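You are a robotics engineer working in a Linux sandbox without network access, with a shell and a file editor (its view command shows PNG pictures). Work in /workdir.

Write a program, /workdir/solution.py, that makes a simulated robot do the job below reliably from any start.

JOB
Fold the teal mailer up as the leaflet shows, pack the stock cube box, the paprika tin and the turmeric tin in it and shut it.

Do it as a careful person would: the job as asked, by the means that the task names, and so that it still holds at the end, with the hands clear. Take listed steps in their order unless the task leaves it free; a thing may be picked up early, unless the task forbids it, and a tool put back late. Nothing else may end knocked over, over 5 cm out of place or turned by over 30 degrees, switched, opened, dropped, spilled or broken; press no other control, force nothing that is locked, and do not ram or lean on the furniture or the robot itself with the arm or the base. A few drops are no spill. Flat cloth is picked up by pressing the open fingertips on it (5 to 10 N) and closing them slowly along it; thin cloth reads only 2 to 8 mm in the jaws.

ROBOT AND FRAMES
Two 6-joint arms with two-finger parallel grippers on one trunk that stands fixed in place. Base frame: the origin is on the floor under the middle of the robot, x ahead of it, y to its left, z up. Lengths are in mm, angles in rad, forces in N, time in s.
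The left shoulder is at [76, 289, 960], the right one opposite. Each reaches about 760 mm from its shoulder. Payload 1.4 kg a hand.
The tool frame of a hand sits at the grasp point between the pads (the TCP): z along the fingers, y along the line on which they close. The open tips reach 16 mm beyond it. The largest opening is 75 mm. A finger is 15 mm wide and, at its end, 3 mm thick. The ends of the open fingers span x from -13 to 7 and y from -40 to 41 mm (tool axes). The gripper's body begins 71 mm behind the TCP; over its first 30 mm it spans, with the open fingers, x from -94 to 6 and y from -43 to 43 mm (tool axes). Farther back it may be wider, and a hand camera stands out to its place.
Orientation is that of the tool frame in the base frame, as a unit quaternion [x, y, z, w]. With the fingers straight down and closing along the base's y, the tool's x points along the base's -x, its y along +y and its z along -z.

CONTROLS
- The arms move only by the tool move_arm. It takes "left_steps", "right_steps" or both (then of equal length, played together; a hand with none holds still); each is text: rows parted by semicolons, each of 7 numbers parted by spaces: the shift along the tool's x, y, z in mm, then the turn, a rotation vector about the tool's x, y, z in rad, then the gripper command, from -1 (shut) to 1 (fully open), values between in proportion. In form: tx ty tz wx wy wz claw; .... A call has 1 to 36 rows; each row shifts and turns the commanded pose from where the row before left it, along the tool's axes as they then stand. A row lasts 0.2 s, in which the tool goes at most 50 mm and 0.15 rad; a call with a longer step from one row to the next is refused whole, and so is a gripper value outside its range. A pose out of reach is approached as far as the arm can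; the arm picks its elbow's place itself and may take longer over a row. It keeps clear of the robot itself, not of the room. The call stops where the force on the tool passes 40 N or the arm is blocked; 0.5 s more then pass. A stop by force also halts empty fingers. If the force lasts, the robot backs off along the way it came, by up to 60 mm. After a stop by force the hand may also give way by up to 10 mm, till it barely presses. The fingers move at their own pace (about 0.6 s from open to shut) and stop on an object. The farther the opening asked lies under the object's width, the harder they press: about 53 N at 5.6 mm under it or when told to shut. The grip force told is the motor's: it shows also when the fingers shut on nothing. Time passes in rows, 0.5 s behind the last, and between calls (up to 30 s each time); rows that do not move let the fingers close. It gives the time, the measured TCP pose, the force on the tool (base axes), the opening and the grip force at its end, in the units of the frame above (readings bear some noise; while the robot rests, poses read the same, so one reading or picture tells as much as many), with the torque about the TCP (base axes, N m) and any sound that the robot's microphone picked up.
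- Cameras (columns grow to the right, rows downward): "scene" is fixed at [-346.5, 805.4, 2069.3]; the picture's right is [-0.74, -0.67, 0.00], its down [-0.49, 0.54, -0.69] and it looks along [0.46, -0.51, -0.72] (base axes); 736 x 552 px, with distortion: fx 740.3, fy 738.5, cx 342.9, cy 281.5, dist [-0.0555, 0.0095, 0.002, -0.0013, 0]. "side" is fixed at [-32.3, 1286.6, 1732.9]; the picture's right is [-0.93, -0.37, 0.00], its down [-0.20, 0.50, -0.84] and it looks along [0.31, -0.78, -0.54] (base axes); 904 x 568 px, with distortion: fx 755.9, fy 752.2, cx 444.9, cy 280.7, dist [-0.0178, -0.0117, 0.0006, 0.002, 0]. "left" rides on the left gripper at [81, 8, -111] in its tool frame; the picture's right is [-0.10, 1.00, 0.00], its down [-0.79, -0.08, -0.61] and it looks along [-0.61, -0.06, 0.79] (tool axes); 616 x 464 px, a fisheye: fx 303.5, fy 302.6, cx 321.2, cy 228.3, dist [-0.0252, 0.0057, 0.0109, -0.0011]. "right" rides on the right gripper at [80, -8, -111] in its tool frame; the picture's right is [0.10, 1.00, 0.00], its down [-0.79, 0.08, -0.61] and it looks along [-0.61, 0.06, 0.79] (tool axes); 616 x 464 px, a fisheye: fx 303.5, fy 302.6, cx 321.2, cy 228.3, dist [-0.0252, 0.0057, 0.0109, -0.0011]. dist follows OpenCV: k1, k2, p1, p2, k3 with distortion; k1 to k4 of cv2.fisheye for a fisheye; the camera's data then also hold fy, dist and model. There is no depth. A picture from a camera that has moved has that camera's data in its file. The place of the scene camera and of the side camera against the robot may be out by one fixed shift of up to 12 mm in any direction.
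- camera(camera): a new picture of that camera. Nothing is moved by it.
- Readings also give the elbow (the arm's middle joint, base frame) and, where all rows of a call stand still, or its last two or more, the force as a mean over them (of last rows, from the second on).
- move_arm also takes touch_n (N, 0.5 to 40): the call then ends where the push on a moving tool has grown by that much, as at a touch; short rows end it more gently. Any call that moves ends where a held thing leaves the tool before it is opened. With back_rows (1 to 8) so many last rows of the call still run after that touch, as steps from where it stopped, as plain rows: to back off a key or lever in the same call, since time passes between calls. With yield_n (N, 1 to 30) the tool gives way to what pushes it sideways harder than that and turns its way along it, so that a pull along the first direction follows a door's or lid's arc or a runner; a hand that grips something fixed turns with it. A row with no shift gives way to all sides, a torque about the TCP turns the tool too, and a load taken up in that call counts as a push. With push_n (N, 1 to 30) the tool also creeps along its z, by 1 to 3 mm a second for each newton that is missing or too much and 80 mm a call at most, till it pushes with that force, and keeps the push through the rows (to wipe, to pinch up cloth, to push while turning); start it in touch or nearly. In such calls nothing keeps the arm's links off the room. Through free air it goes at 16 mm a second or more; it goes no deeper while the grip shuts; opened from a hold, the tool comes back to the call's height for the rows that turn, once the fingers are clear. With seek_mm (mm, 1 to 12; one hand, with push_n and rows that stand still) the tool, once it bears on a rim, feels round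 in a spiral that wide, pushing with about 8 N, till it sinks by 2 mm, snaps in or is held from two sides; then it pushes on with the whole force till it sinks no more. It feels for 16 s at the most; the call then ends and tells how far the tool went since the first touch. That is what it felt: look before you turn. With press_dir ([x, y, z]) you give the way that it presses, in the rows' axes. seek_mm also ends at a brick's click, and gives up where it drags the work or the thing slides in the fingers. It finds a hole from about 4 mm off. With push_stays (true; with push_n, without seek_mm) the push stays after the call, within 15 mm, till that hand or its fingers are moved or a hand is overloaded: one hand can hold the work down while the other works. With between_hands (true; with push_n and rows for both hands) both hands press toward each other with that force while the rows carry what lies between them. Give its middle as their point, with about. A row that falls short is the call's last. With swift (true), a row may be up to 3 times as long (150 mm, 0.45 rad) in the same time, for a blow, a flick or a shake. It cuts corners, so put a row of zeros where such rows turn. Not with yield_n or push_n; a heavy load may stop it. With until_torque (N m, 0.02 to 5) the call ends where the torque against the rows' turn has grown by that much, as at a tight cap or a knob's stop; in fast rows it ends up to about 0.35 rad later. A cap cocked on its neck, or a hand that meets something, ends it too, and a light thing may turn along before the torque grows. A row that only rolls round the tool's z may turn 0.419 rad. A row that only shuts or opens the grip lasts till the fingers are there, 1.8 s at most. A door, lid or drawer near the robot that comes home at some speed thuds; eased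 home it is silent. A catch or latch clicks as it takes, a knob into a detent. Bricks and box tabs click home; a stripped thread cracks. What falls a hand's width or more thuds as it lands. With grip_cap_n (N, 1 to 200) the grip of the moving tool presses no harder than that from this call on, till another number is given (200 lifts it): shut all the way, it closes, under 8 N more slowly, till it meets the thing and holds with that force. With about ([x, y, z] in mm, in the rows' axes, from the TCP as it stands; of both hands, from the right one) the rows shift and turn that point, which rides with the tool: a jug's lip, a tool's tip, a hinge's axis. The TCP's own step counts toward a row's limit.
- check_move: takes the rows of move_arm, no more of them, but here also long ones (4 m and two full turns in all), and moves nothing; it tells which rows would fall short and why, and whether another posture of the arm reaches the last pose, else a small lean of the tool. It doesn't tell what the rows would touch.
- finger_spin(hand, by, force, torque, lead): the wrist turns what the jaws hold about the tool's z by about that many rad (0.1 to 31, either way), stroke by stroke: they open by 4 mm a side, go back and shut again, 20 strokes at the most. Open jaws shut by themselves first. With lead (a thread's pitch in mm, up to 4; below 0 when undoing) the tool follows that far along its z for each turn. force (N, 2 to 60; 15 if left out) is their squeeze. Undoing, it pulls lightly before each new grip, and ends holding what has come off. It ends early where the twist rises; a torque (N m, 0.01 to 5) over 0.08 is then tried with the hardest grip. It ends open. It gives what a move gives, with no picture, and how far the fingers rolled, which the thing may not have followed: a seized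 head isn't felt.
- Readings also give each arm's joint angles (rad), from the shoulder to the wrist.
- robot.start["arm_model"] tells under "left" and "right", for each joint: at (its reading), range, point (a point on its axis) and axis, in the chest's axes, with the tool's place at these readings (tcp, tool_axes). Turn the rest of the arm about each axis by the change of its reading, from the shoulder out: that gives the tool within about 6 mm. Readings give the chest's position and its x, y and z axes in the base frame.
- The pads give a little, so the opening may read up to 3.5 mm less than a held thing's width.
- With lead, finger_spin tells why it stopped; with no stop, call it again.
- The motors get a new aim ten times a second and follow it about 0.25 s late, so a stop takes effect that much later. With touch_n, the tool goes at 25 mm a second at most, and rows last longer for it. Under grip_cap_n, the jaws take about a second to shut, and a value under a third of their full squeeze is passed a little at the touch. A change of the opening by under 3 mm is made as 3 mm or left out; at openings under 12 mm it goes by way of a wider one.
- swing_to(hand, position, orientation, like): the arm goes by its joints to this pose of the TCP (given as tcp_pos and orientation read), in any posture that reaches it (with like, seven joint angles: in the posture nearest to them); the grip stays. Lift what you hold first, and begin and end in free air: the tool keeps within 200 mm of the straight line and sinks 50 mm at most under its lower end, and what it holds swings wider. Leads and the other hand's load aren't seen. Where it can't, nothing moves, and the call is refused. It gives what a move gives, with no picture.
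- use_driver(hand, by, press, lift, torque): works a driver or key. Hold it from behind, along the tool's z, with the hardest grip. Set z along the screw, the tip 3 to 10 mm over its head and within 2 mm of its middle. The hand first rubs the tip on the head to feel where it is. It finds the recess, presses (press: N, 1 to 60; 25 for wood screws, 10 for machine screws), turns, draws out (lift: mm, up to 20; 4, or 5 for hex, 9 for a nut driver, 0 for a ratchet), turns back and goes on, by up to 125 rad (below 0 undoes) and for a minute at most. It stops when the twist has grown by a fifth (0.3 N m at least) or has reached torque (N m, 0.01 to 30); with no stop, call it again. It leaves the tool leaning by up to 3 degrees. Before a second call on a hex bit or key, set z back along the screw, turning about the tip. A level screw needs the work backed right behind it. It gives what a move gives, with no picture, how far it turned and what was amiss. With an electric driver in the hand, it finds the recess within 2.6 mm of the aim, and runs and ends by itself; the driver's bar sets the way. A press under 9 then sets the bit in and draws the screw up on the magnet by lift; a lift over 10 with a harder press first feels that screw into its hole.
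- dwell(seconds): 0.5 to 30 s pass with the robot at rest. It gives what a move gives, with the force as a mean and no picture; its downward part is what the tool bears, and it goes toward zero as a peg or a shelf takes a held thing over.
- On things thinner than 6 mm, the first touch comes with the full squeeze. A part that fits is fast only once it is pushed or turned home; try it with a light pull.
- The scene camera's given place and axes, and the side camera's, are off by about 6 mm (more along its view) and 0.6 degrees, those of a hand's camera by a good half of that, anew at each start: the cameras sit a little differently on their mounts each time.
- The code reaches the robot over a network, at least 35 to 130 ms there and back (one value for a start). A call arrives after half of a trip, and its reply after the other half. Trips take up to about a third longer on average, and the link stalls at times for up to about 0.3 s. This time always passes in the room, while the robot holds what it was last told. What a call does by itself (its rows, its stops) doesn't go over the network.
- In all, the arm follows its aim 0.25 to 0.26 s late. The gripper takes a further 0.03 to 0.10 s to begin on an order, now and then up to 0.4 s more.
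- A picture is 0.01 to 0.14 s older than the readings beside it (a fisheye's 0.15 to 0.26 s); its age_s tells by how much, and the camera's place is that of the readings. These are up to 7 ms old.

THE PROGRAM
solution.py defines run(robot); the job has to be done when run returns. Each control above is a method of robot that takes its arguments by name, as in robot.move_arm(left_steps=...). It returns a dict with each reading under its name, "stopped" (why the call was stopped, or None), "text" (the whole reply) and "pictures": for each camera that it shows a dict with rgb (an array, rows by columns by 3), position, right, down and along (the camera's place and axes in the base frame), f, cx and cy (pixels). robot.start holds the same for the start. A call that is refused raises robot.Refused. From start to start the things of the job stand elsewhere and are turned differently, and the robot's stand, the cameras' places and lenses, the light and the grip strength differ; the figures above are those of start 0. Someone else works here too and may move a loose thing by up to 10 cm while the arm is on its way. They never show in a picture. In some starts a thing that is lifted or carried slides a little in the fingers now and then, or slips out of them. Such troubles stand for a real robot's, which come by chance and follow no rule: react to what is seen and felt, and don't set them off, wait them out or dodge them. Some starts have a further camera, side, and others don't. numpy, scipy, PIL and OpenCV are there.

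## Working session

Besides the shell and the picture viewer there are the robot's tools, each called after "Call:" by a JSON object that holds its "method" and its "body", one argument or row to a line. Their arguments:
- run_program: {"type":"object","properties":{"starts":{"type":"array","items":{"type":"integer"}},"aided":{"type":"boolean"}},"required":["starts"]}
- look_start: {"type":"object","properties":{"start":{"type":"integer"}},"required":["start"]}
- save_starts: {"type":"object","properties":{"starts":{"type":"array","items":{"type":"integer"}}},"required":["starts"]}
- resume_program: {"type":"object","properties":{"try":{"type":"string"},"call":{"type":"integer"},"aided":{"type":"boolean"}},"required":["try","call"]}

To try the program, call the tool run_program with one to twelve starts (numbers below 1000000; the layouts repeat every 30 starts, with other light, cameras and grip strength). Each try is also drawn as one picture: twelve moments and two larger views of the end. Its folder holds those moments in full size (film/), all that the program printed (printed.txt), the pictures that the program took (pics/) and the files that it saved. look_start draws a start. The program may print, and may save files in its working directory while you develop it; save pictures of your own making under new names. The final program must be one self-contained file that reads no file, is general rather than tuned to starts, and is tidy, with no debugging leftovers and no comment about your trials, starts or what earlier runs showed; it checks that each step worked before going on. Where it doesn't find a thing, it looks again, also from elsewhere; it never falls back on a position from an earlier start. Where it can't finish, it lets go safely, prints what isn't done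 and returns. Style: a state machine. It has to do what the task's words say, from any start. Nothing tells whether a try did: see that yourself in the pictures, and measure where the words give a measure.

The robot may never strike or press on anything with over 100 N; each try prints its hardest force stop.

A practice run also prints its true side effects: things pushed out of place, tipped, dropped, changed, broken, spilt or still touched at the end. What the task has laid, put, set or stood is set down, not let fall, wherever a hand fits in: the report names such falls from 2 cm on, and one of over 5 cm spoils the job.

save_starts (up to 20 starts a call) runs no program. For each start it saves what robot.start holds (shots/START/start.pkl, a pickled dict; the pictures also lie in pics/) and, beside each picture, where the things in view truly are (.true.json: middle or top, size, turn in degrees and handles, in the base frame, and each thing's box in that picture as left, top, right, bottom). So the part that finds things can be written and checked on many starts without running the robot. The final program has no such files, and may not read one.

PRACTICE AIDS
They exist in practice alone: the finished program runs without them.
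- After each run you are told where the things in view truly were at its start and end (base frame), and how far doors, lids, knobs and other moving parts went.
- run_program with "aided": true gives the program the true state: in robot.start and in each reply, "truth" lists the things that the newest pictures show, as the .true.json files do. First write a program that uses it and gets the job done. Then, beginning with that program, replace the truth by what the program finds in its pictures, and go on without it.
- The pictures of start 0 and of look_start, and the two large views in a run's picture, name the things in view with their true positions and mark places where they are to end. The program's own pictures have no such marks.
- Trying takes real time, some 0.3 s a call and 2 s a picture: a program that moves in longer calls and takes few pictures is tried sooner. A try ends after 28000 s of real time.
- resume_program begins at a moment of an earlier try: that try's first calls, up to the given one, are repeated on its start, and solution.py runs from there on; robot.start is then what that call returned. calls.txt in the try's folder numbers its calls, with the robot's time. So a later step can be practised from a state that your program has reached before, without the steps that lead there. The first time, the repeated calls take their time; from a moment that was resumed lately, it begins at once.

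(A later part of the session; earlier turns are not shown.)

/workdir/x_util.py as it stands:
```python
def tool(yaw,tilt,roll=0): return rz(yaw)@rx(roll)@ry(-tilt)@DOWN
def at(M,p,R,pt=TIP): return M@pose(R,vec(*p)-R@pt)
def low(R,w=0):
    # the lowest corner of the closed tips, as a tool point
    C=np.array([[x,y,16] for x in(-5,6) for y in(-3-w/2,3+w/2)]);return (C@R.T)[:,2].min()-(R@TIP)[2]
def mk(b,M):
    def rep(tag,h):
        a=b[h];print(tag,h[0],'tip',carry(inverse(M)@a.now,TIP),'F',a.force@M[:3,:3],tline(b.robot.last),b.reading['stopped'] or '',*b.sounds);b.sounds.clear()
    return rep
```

```bash
cd /workdir; cat src/b_cam.py src/d_flat.py x_cal.py x_pin2.py x_pin3.py e.py
```

```text
# ---------------------------------------------------------------- cameras

MOUNTS = {'left': nudge(vec(80.4, 7.8, -111.1, -0.497, -0.547, 1.601)),
          'right': nudge(vec(80.3, -8.0, -111.0, -0.534, -0.484, 1.415))}


class View:
    """A picture with its lens and the pose of its camera."""

    def __init__(self, picture):
        self.rgb = np.asarray(picture['rgb'])
        self.focal = vec(picture['f'], picture.get('fy', picture['f']))
        self.centre = vec(picture['cx'], picture['cy'])
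        self.dist = np.r_[picture.get('dist', []), np.zeros(5)][:5]
        self.fisheye = picture.get('model') == 'fisheye'
        u, _, vt = np.linalg.svd(np.array([picture[k] for k in ('right', 'down', 'along')], float).T)
        self.pose = pose(u @ vt, picture['position'])
        self.size = self.rgb.shape[1::-1]
        colour = self.rgb.astype(np.float32)
        red, green, blue = colour.transpose(2, 0, 1)
        self.light = colour.mean(2)
        self.teal = (np.minimum(green, 1.15 * blue) - red) / (self.light + 10)

    def lens(self, X):
        """Pixels of points given in the camera's own axes."""
        d = self.dist
        if self.fisheye:
            r = np.hypot(X[..., 0], X[..., 1]) + 1e-9
            angle = np.minimum(np.arctan2(r, X[..., 2]), 1.9)
            s = angle * angle
            flat = X[..., :2] * (angle * (1 + s * (d[0] + s * (d[1] + s * (d[2] + s * d[3])))) / r)[..., None]
        else:
            depth = np.maximum(X[..., 2], 1.0)
            a, b = X[..., 0] / depth, X[..., 1] / depth
            s = np.minimum(a * a + b * b, 2.0)
            k = 1 + s * (d[0] + s * (d[1] + s * d[4]))
            flat = np.stack([a * k + 2 * d[2] * a * b + d[3] * (s + 2 * a * a),
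                             b * k + 2 * d[3] * a * b + d[2] * (s + 2 * b * b)], -1)
        return flat * self.focal + self.centre

    def project(self, points, camera=None):
        camera = self.pose if camera is None else camera
        return self.lens((np.asarray(points, float) - camera[:3, 3]) @ camera[:3, :3])

    def rays(self, pixels):
        """Directions of pixels, in the camera's own axes."""
        pixels = np.asarray(pixels, float).reshape(-1, 2)
        flat = (pixels - self.centre) / self.focal
        guess = flat.copy()
        for _ in range(8):
            r = np.linalg.norm(guess, axis=1, keepdims=True) + 1e-9
            if self.fisheye:
                X = np.c_[guess / r * np.sin(r), np.cos(r)]
            else:
                X = np.c_[guess, np.ones(len(guess))] / np.sqrt(1 + r * r)
            guess += flat - (self.lens(X) - self.centre) / self.focal
        return X

    def on_plane(self, pixels, height):
        rays = self.rays(pixels) @ self.pose[:3, :3].T
        return self.pose[:3, 3] + rays * ((height - self.pose[2, 3]) / rays[:, 2:])


def sample(image, pixels, outside=0.0):
    return map_coordinates(image, [pixels[..., 1], pixels[..., 0]], order=1, cval=outside)


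def across(view, points, along, camera):
    """Pixels of points on edges, and the edges' unit normals in the picture."""
    pixels = view.project(points, camera)
    tangent = view.project(points + along, camera) - pixels
    normal = np.c_[-tangent[:, 1], tangent[:, 0]]
    return pixels, normal / (np.linalg.norm(normal, axis=1, keepdims=True) + 1e-9)


def find_steps(image, pixels, normals, reach):
    """Along each normal the strongest rise of the image: offset, height, and the values either side."""
    offsets = np.arange(-reach - 1.5, reach + 1.6, 0.25)
    line = sample(image, pixels[:, None] + offsets[None, :, None] * normals[:, None])
    rise = line[:, 12:] - line[:, :-12]
    best = rise.argmax(1)
    rows = np.arange(len(best))
    window = line[rows[:, None], best[:, None] + np.arange(13)]
    height = rise[rows, best] * (best > 0) * (best < rise.shape[1] - 1)
    share = np.clip((window - window[:, :1]) / np.maximum(height, 1e-6)[:, None], 0, 1)
    where = offsets[best] + 0.25 * (12.5 - share.sum(1))
    return where, height, window[:, 0], window[:, -1]


FINGER_EDGES = (((-6.2, 37.5, 14.6), (-32.1, 37.5, -21.4), 14, -1),
                ((3.9, 37.5, 14.6), (-3.8, 37.5, 14.6), 5, -1),
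                ((5.6, 41.3, 13.0), (5.6, 44.4, -4.4), 14, 1),
                ((5.6, 38.2, 14.6), (5.6, 39.5, 14.6), 3, 0))


def find_mount(view, nominal):
    """How a hand camera sits on its tool, from the outline of the open fingertips."""
    points, along, outward = [], [], []
    for side in (-1, 1):
        for a, b, count, facing in FINGER_EDGES:
            a, b = vec(*a) * (1, side, 1), vec(*b) * (1, side, 1)
            points += list(a + np.linspace(0.05, 0.95, count)[:, None] * (b - a))
            along += [unit(b - a)] * count
            outward += [facing * side] * count
    points, along, outward = np.array(points), np.array(along), np.array(outward)
    x, green = np.zeros(6), view.rgb[..., 1].astype(np.float32)
    for reach in (14, 7, 3, 2):
        pixels, normals = across(view, points, along, nominal @ nudge(x))
        normals *= np.where(outward != 0, np.sign(normals[:, 0] * outward), -np.sign(normals[:, 1]))[:, None]
        where, height, dark, _ = find_steps(np.log(green + 30), pixels, normals, reach)
        if reach < 4:
            where = find_steps(green, pixels, normals, reach)[0]
        good = (height > 0.25) & (dark < np.log(140))
        seen = pixels + where[:, None] * normals

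        def misfit(x):
            off = ((view.project(points, nominal @ nudge(x)) - seen) * normals).sum(1)
            return np.r_[off * good / 0.4, x[:3] / 3, x[3:] / 0.005]
        x = least_squares(misfit, x, loss='soft_l1').x
    return x if good.mean() > 0.6 else None


HALF_OUTLINE = [(-117, 10), (-117, 95), (-114.5, 95), (-112, 127), (-99, 150), (-66, 150), (-64, 148), (-64, 97),
                (-60, 97), (-60, 157), (-56, 157), (-53, 219), (53, 219), (56, 157), (60, 157), (60, 97), (64, 97),
                (64, 148), (66, 150), (99, 150), (112, 127), (114.5, 95), (117, 95), (117, 88), (121, 88),
                (125, 101), (135, 114), (150, 126), (167, 136), (207, 136), (224, 88), (232, 88), (232, 83), (265, 83), (277, 77), (283, 63)]
OUTLINE = np.array(HALF_OUTLINE + [(u, -v) for u, v in HALF_OUTLINE[::-1]], float)
CARD = 2.5
TABLE = 740.0


def outline_points():
    points, along = [], []
    for a, b in zip(OUTLINE[:-1], OUTLINE[1:]):
        length = np.linalg.norm(b - a)
        slit = max(abs(abs(a[0]) - 62), abs(abs(b[0]) - 62)) < 3
        if length > 22 and not slit:
            t = np.arange(3, length - 2, 4)[:, None] / length
            points += list(a + t * (b - a))
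            along += [(b - a) / length] * len(t)
    count = len(points)
    return np.c_[points, np.full(count, CARD)], np.c_[along, np.zeros(count)]


def camera_over_blank(view, camera, reaches=(30, 18, 9, 4, 2, 2)):
    """Refine a camera's pose in the flat blank's frame. Gives the pose, its weight and the count of edge points."""
    points, along = outline_points()
    x = np.zeros(6)
    for reach in reaches:
        guess = camera @ nudge(x)
        pixels, normals = across(view, points, along, guess)
        inward = view.project(points - np.cross((0, 0, 1), along), guess) - pixels
        normals *= np.sign((inward * normals).sum(1))[:, None]
        where, height, _, _ = find_steps(view.teal, pixels, normals, reach)
        seen = pixels + where[:, None] * normals
        good = (height > 0.12) & (sample(view.light, seen - 3 * normals) > 0.9 * sample(view.light, seen + 3 * normals))
        if good.sum() < 30:
            return camera, None, 0

        def misfit(x):
            off = ((view.project(points[good], camera @ nudge(x)) - seen[good]) * normals[good]).sum(1)
            return np.r_[off, x[:3] / 30, x[3:] / 0.2]
        fit = least_squares(misfit, x, loss='cauchy', f_scale=max(0.6, reach / 5))
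        x = fit.x
    spread = np.linalg.inv(fit.jac.T @ fit.jac) * 0.5 ** 2 + np.diag([0.3 ** 2] * 3 + [0.002 ** 2] * 3)
    return camera @ nudge(x), np.linalg.cholesky(np.linalg.inv(spread)).T, int((abs(fit.fun[:-6]) < 0.8).sum())


def frame_of(place):
    return pose(rz(place[2]), (place[0], place[1], TABLE))


def calibrate(body, shots, place):
    """Fit both arms' errors and the blank's place to pictures of the flat blank."""
    size = len(ERROR_SIZE)
    loads = [body[view.name].chain.load(view.q) for view, _, _ in shots]

    def misfit(x):
        blank, out = frame_of(place + x[:3]), [x[3:], x[:3] / 100]
        for (view, camera, weight), load in zip(shots, loads):
            arm = body[view.name]
            errors = (x[3:3 + size] if view.name == 'left' else x[3 + size:]) * ERROR_SIZE
            D = inverse(blank @ camera) @ arm.true_pose(view.q, view.strain, errors, load) @ arm.mount
            out.append(weight @ np.r_[D[:3, 3], cv2.Rodrigues(D[:3, :3])[0].ravel()])
        return np.concatenate(out)
    fit = least_squares(misfit, np.zeros(3 + 2 * size), loss='soft_l1', f_scale=2.0, max_nfev=25)
    body['left'].errors = fit.x[3:3 + size] * ERROR_SIZE
    body['right'].errors = fit.x[3 + size:] * ERROR_SIZE
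    return place + fit.x[:3], np.sqrt(np.mean(fit.fun[3 + 2 * size:] ** 2))
PARK={h:pose(DOWN,[270,400*SIDE[h],950]) for h in SIDE}
def quick_cal(robot):
    robot=Counted(robot);b=Body(robot);m=truth(robot.start)['teal mailer'];place=vec(*m['centre'][:2],m['yaw']+90);rng=np.random.default_rng(1)
    b.move({'right':PARK['right']},speed=240,by_joints=True);shots=[];M=frame_of(place)
    for h in SIDE:
        n=0;ms=[];s=SIDE[h];C=[]
        while len(C)<8:
            R=rz(rng.uniform(-70,70)-s*10+(20 if s<0 else 0))@ry(rng.uniform(-40,15))@rx(rng.uniform(-25,25))@DOWN
            T=pose(R,M[:3,3]+[rng.uniform(-60,90),rng.uniform(-120,120),rng.uniform(70,130)])
            if leeway(b[h].joints_for(T))>.12: C.append(T)
        while C:
            T=C.pop(np.argmin([np.abs(b[h].joints_for(T)-b[h].q).max() for T in C]))
            b.move({h:[T,T]},speed=200,spin=.7,by_joints=True);v=b.look(h)
            cam,w,n=camera_over_blank(v,inverse(M)@v.pose);x=find_mount(v,MOUNTS[h])
            if x is not None: ms.append(x)
            if n>60: shots.append((v,cam,w))
        b[h].mount=MOUNTS[h]@nudge(np.median(ms,0))
        b.move({h:PARK[h]},speed=240,by_joints=True)
    p,rms=calibrate(b,shots,place);print('place',place,p,'rms',rms,len(shots))
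    for h in SIDE: print(h,b[h].errors/ERROR_SIZE)
    return b,p
def trial(j,hand,name,at,length,behind,F,N,share,tilt=0,drop=4,top=15,way=1,spin=.5,times=(0,1,1,2),hinge_of=None,flatten=True,shutrows=5):
    b=j.body;m=j.mailer;hinge=m.frame@PANELS[hinge_of or name][1];out=hinge[:3,0]
    crease=hinge[:3,3]+hinge[:3,1]*(hinge[:3,1]@(m.spot('floor',*at)-hinge[:3,3]));pin=crease-behind*out+1.5*UP;wide=min(75.,length+behind+6);W=length+behind-16
    def placed(roll,width):
        edge=out*cosd(roll)+UP*sind(roll);y,z=way*edge,out*sind(roll)-UP*cosd(roll);R=np.c_[np.cross(y,z),y,z]@ry(-tilt)
        return pose(R,pin-3*out*(roll>0)-R@vec(6 if tilt>0 else -5 if tilt<0 else 0,-way*(width/2+3*(roll>0)),16))
    def lifted(a,force,w=W):
        dx=length*cosd(a)+1.5*sind(a)+behind;dy=length*sind(a)-1.5*cosd(a)-1.5;width=np.hypot(dx,dy)
        return Step(placed(np.degrees(np.arctan2(dy,dx)),width),-force*UP,w,-way*width/2)
    sl=-np.degrees(drop/wide);seat=placed(sl,wide)
    j.travel(hand,shifted(seat,25*UP),wide)
    b.move({hand:[shifted(seat,4*UP),Step(seat,-N*UP,wide,-way*wide*share)]},speed=60,grip_cap_n=200)
    S=Step(placed(sl,length+behind),-N*UP,W,-way*wide*share);b.move({hand:[S]*shutrows},grip_cap_n=F)
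    I=inverse(m.frame);a=b[hand];wd=a.width
    zs=[carry(I@a.now,(0,sg*way*wd/2,16))[2] for sg in(-1,1)]
    s=f'F{F} N{N} sh{share} t{tilt} d{drop} | w{wd:.1f} f{b.reading[hand+"_grasp_force"]:.0f} z{np.array(zs)} |'
    b.move({hand:[lifted(x,N) for x in np.linspace(top/3,top,3)]},spin=spin)
    ang=lambda r:sum(truth(r)[TN[n]]['now'] for n in {name,hinge_of or name} if TN[n] in truth(r))
    for t in times:
        r=b.robot.dwell(seconds=t) if t else b.robot.last
        s+=f' {ang(r):.1f}/{r[hand+"_gripper_width"]:.1f}'
    lo=lifted(top*.4,8);fr=Step(lo.T,-8*UP,wide,lo.push[3]);b.move({hand:[lo,fr,fr,Step(shifted(fr.T,25*UP))]},spin=.6,grip_cap_n=200)
    s+=f' set {ang(b.robot.last):.1f}'
    if flatten:
        T=shifted(placed(0,wide),-10*out);b.move({hand:[shifted(T,25*UP),shifted(T,5*UP),Step(T,-15*UP)]+[Step(T,-15*UP)]*8+[shifted(T,25*UP)]},speed=60);s+=f' flat {ang(b.robot.last):.1f}'
    j.mailer=true_mailer(b.robot.last,m);print(s,j.mailer.place)
def stepped(j,hand,name,at,length,behind,F,N,tilt=0,drop=4,way=1,hinge_of=None,angles=range(8,60,4),extra=0):
    b=j.body;m=j.mailer;hinge=m.frame@PANELS[hinge_of or name][1];out=hinge[:3,0]
    crease=hinge[:3,3]+hinge[:3,1]*(hinge[:3,1]@(m.spot('floor',*at)-hinge[:3,3]));pin=crease-behind*out+1.5*UP;wide=min(75.,length+behind+6);W=length+behind-20
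    def placed(roll,width):
        edge=out*cosd(roll)+UP*sind(roll);y,z=way*edge,out*sind(roll)-UP*cosd(roll);R=np.c_[np.cross(y,z),y,z]@ry(-tilt)
        return pose(R,pin-3*out*(roll>0)-R@vec(6 if tilt>0 else -5 if tilt<0 else 0,-way*(width/2+3*(roll>0)),16))
    def lifted(a,force,w=W):
        dx=length*cosd(a)+1.5*sind(a)+behind;dy=length*sind(a)-1.5*cosd(a)-1.5;width=np.hypot(dx,dy)
        return Step(placed(np.degrees(np.arctan2(dy,dx)),width),-force*UP,w,-way*width/2)
    sl=-np.degrees(drop/wide);seat=placed(sl,wide)
    j.travel(hand,shifted(seat,25*UP),wide)
    b.move({hand:shifted(seat,4*UP)},speed=60,grip_cap_n=200);b.move({hand:Step(seat,-N*UP,wide,0)},speed=15)
    S=Step(placed(sl,length+behind),-N*UP,W,-way*wide*.1);b.move({hand:[S]*5},grip_cap_n=F)
    a=b[hand];ang=lambda r:sum(truth(r)[TN[n]]['now'] for n in {name,hinge_of or name} if TN[n] in truth(r))
    print(name,'F',F,'N',N,'tilt',tilt);last=0
    for x in [0]+list(angles):
        if x: b.move({hand:lifted(x,N)},spin=.4)
        r=b.robot.last;mm=true_mailer(r,m);H=inverse(mm.frame@PANELS[hinge_of or name][1]);P=[carry(H@a.now,(0,sg*way*a.width/2,16))[[0,2]] for sg in(-1,1)];th=ang(r)
        e=vec(cosd(th),sind(th));n=vec(-sind(th),cosd(th))
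        print(f'  {x} th{th:.1f} w{a.width:.1f} f{r[hand+"_grasp_force"]:.0f} in{P[0]} out(r,n){vec(P[1]@e,P[1]@n)} F{(H[:3,:3]@a.force)[[0,2]]}',r['stopped'] or '')
        if th<last-3: break
        last=th
    T=a.meant;b.move({hand:[Step(T,-5*UP,wide,-way*30)]*2+[Step(shifted(T,35*UP))]},grip_cap_n=200);j.mailer=true_mailer(b.robot.last,m);print('  ',mline(j.mailer))
def run(robot):
    j=resume(robot,'025_start11/ck_set.pkl');j.sync(['side'])
    j.drag('left',(398,80,0));j.rest('left');j.sync(['side']);j.save('set')
    j.slow=True;j.raise_front();j.sync(['side']);j.rest('left');j.rest('right');j.sync();j.save('front')
```

View /workdir/start0/pics/000_scene.png

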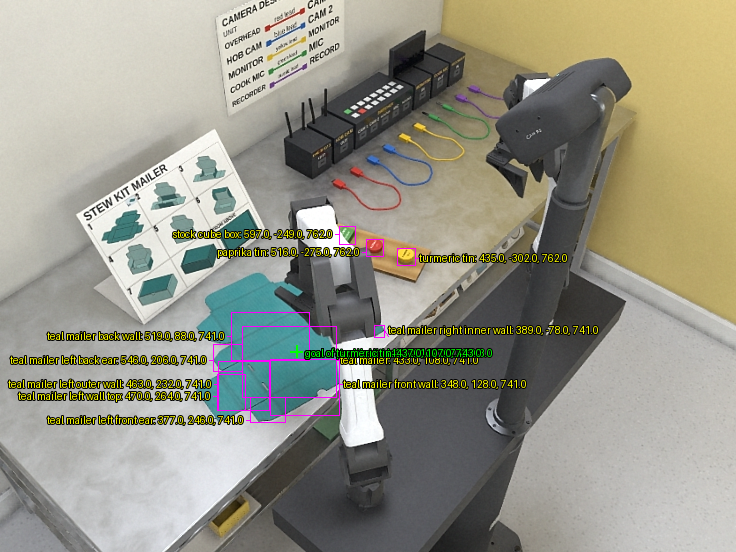

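```bash
cd /workdir; ls runs/029_start11 runs/018_start11; sed -n 1,12p runs/029_start11/calls.txt | cut -c1-260; cat runs/029_start11/printed.txt | cut -c1-200 | head -40; cat runs/018_start11/printed.txt | cut -c1-200 | head -20; grep -n "def drag" -A22 old/*.py x_pinch.py x_util.py | head -60
```

```text
runs/018_start11:
calls.txt
ck_drag.pkl
film
film.png
pics
printed.txt
solution.py

runs/029_start11:
calls.txt
ck_front.pkl
ck_set.pkl
film
film.png
pics
printed.txt
solution.py
1 1.6 s move_arm
2 3.3 s move_arm
3 3.4 s camera
4 5.2 s move_arm
5 5.3 s camera
6 6.9 s move_arm
7 7.0 s camera
8 9.8 s move_arm
9 9.8 s camera
10 11.8 s move_arm
11 11.9 s camera
12 13.5 s move_arm
STATE (374.3,95.7,-6.5) F=5
STATE (377.8,93.5,-6.5) F=5
CHECKPOINT set call 56
plan {'heading': -89, 'back': -29, 'left': 2, 'end back': -14, 'end left': 24, 'v': 44, 'hold u': 32, 'hold v': -21, 'hold heading': 68, 'hold back': 2, 'hold left': -35} 7.3
   0 tip[-92.5  44.3  24.6] off[-0.3 -0.  -1.4] w75 F[-1.6  1.3  1.9] M(378,93,741,-6,t0) F=4.9 
   1 tip[-91.4  44.7  20. ] off[-5.2  0.4  0.1] w75 F[-6.4  1.5 10.4] M(378,93,741,-6,t0) F=4.9 
   2 tip[-84.9  44.9  20.6] off[-2.7  0.6  0.7] w75 F[-8.2 -1.   2.3] M(378,93,741,-6,t0) F=4.9 
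   3 tip[-82.2  44.9  31.3] off[-2.9  0.6 -0.3] w75 F[-4.5 -1.6 -7.2] M(379,94,741,-6,t0) F=15.3 
   4 tip[-74.1  47.8  45.5] off[-3.8  3.5 -1.3] w75 F[-2.8 -0.3 -7.3] M(381,95,742,-8,t1) F=26.9 B=1.0 oL=0.3 
   5 tip[-64.6  51.9  55.4] off[-5.   7.6 -0.7] w75 F[-3.9 -0.6 -6.6] M(384,96,742,-9,t1) F=39.3 B=0.9 oL=0.5 oR=0.4 
   6 tip[-60.9  52.9  50.5] off[-15.    7.7  -6.2] w66 F[-5.1 -0.5 -4.6] M(385,97,741,-10,t0) F=46.1 oL=0.5 
   7 tip[-60.5  54.1  47. ] off[-20.9   8.9  -7.9] w53 F[-10.2   1.1   1.4] M(387,97,741,-10,t0) F=51.5 oL=0.6 
   8 tip[-66.2  53.7  41.1] off[-32.2   8.9 -10. ] w38 F[-11.    1.5   2.3] M(388,97,741,-11,t0) F=51.5 oL=0.5 oR=0.5 
   9 tip[-76.8  55.3  32.8] off[-48.3  10.8 -14.2] w27 F[-11.4   1.4   4.9] M(390,98,741,-11,t0) F=41.6 oL=0.4 oR=0.7 
   10 tip[-82.4  57.7  20.2] off[-64.4  13.2 -21. ] w27 F[-12.8   0.3   5. ] M(391,98,741,-12,t0) F=27.2 oL=0.4 oR=0.8 
   11 tip[-83.9  57.9  16.1] off[-74.6  13.4 -16.7] w28 F[-17.4   3.2  14.5] M(392,98,741,-12,t0) F=21.1 oL=0.4 oR=0.8 
   held M(392,98,741,-12,t0) F=21.1 oL=0.4 oR=0.8 
   0 tip[-82.3  56.8  23.2] off[-64.3  12.4 -18.1] w27 F[-2.1  1.2  0.2] M(392,98,741,-12,t0) F=26.5 oL=0.4 oR=0.8 
   1 tip[-78.9  56.8  30.8] off[-50.4  12.3 -16.2] w27 F[-1.   1.7  3.3] M(392,98,741,-12,t0) F=36.1 oL=0.4 oR=0.8 
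   2 tip[-70.6  55.2  37.9] off[-36.6  10.3 -13.2] w38 F[-0.5  0.7 -2.1] M(392,98,741,-12,t0) F=41.4 oL=0.4 oR=0.8 
   3 tip[-46.8  45.9  59.5] off[-0.9  0.8 -0.2] w66 F[ 3.2 -1.2 -3.3] M(392,98,741,-12,t0) F=23.8 oL=0.4 oR=0.8 
   4 tip[-51.4  55.  114.3] off[-0.5 -0.1 -0.4] w66 F[-1.4  0.1 -2.5] M(392,98,741,-12,t0) F=23.8 oR=0.8 
STATE (390.4,98.3,-12.2) F=24 oR=1
STATE (390.6,98.5,-12.4) F=24 oR=1
CHECKPOINT front call 83
press l tip [-4.8 -1.3  4. ] F [-1.4  0.4 11.3] M(364,84,741,-6,t0)  
dragged l tip [15.5 20.7  4. ] F [-3.9 -1.8  8.5] M(376,95,741,-7,t0)  
up l tip [22.8 22.7 69.8] F [-0.3 -0.5 -2.1] M(376,95,742,-7,t0)  
[385.1 106.5   0.3] [373.   97.6 741.6] [-0.1 -0.2 -5.9] 198
[372.1  97.5  -6.7]
CHECKPOINT drag call 40
down l tip [188.3 114.8  -1.1] F [-6.3 -0.1 17.1] M(376,95,742,-7,t0) wL=1.1 
w 55.0 9.8
shut l tip [188.1 111.   -1.4] F [ 3.2  0.7 15.5] M(377,96,742,-6,t0) wL=1.1 
w 54.4 th15 l tip [188.7 109.3   5.1] F [ 2.1  1.1 14.3] M(377,96,742,-6,t0) wL=15.1 
w 44.7 th30 l tip [188.9 109.   10.1] F [ 6.9 -1.4 12.3] M(376,96,742,-6,t0) wL=27.5 
Traceback (most recent call last):
  File "solution.py", line 571, in run
    pinch_lift(b,'left',M,(187,87,0),(0,1,0),48,10,1,15,45,rep)
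    ~~~~~~~~~~^^^^^^^^^^^^^^^^^^^^^^^^^^^^^^^^^^^^^^^^^^^^^^^^^
  File "solution.py", line 557, in pinch_lift
```

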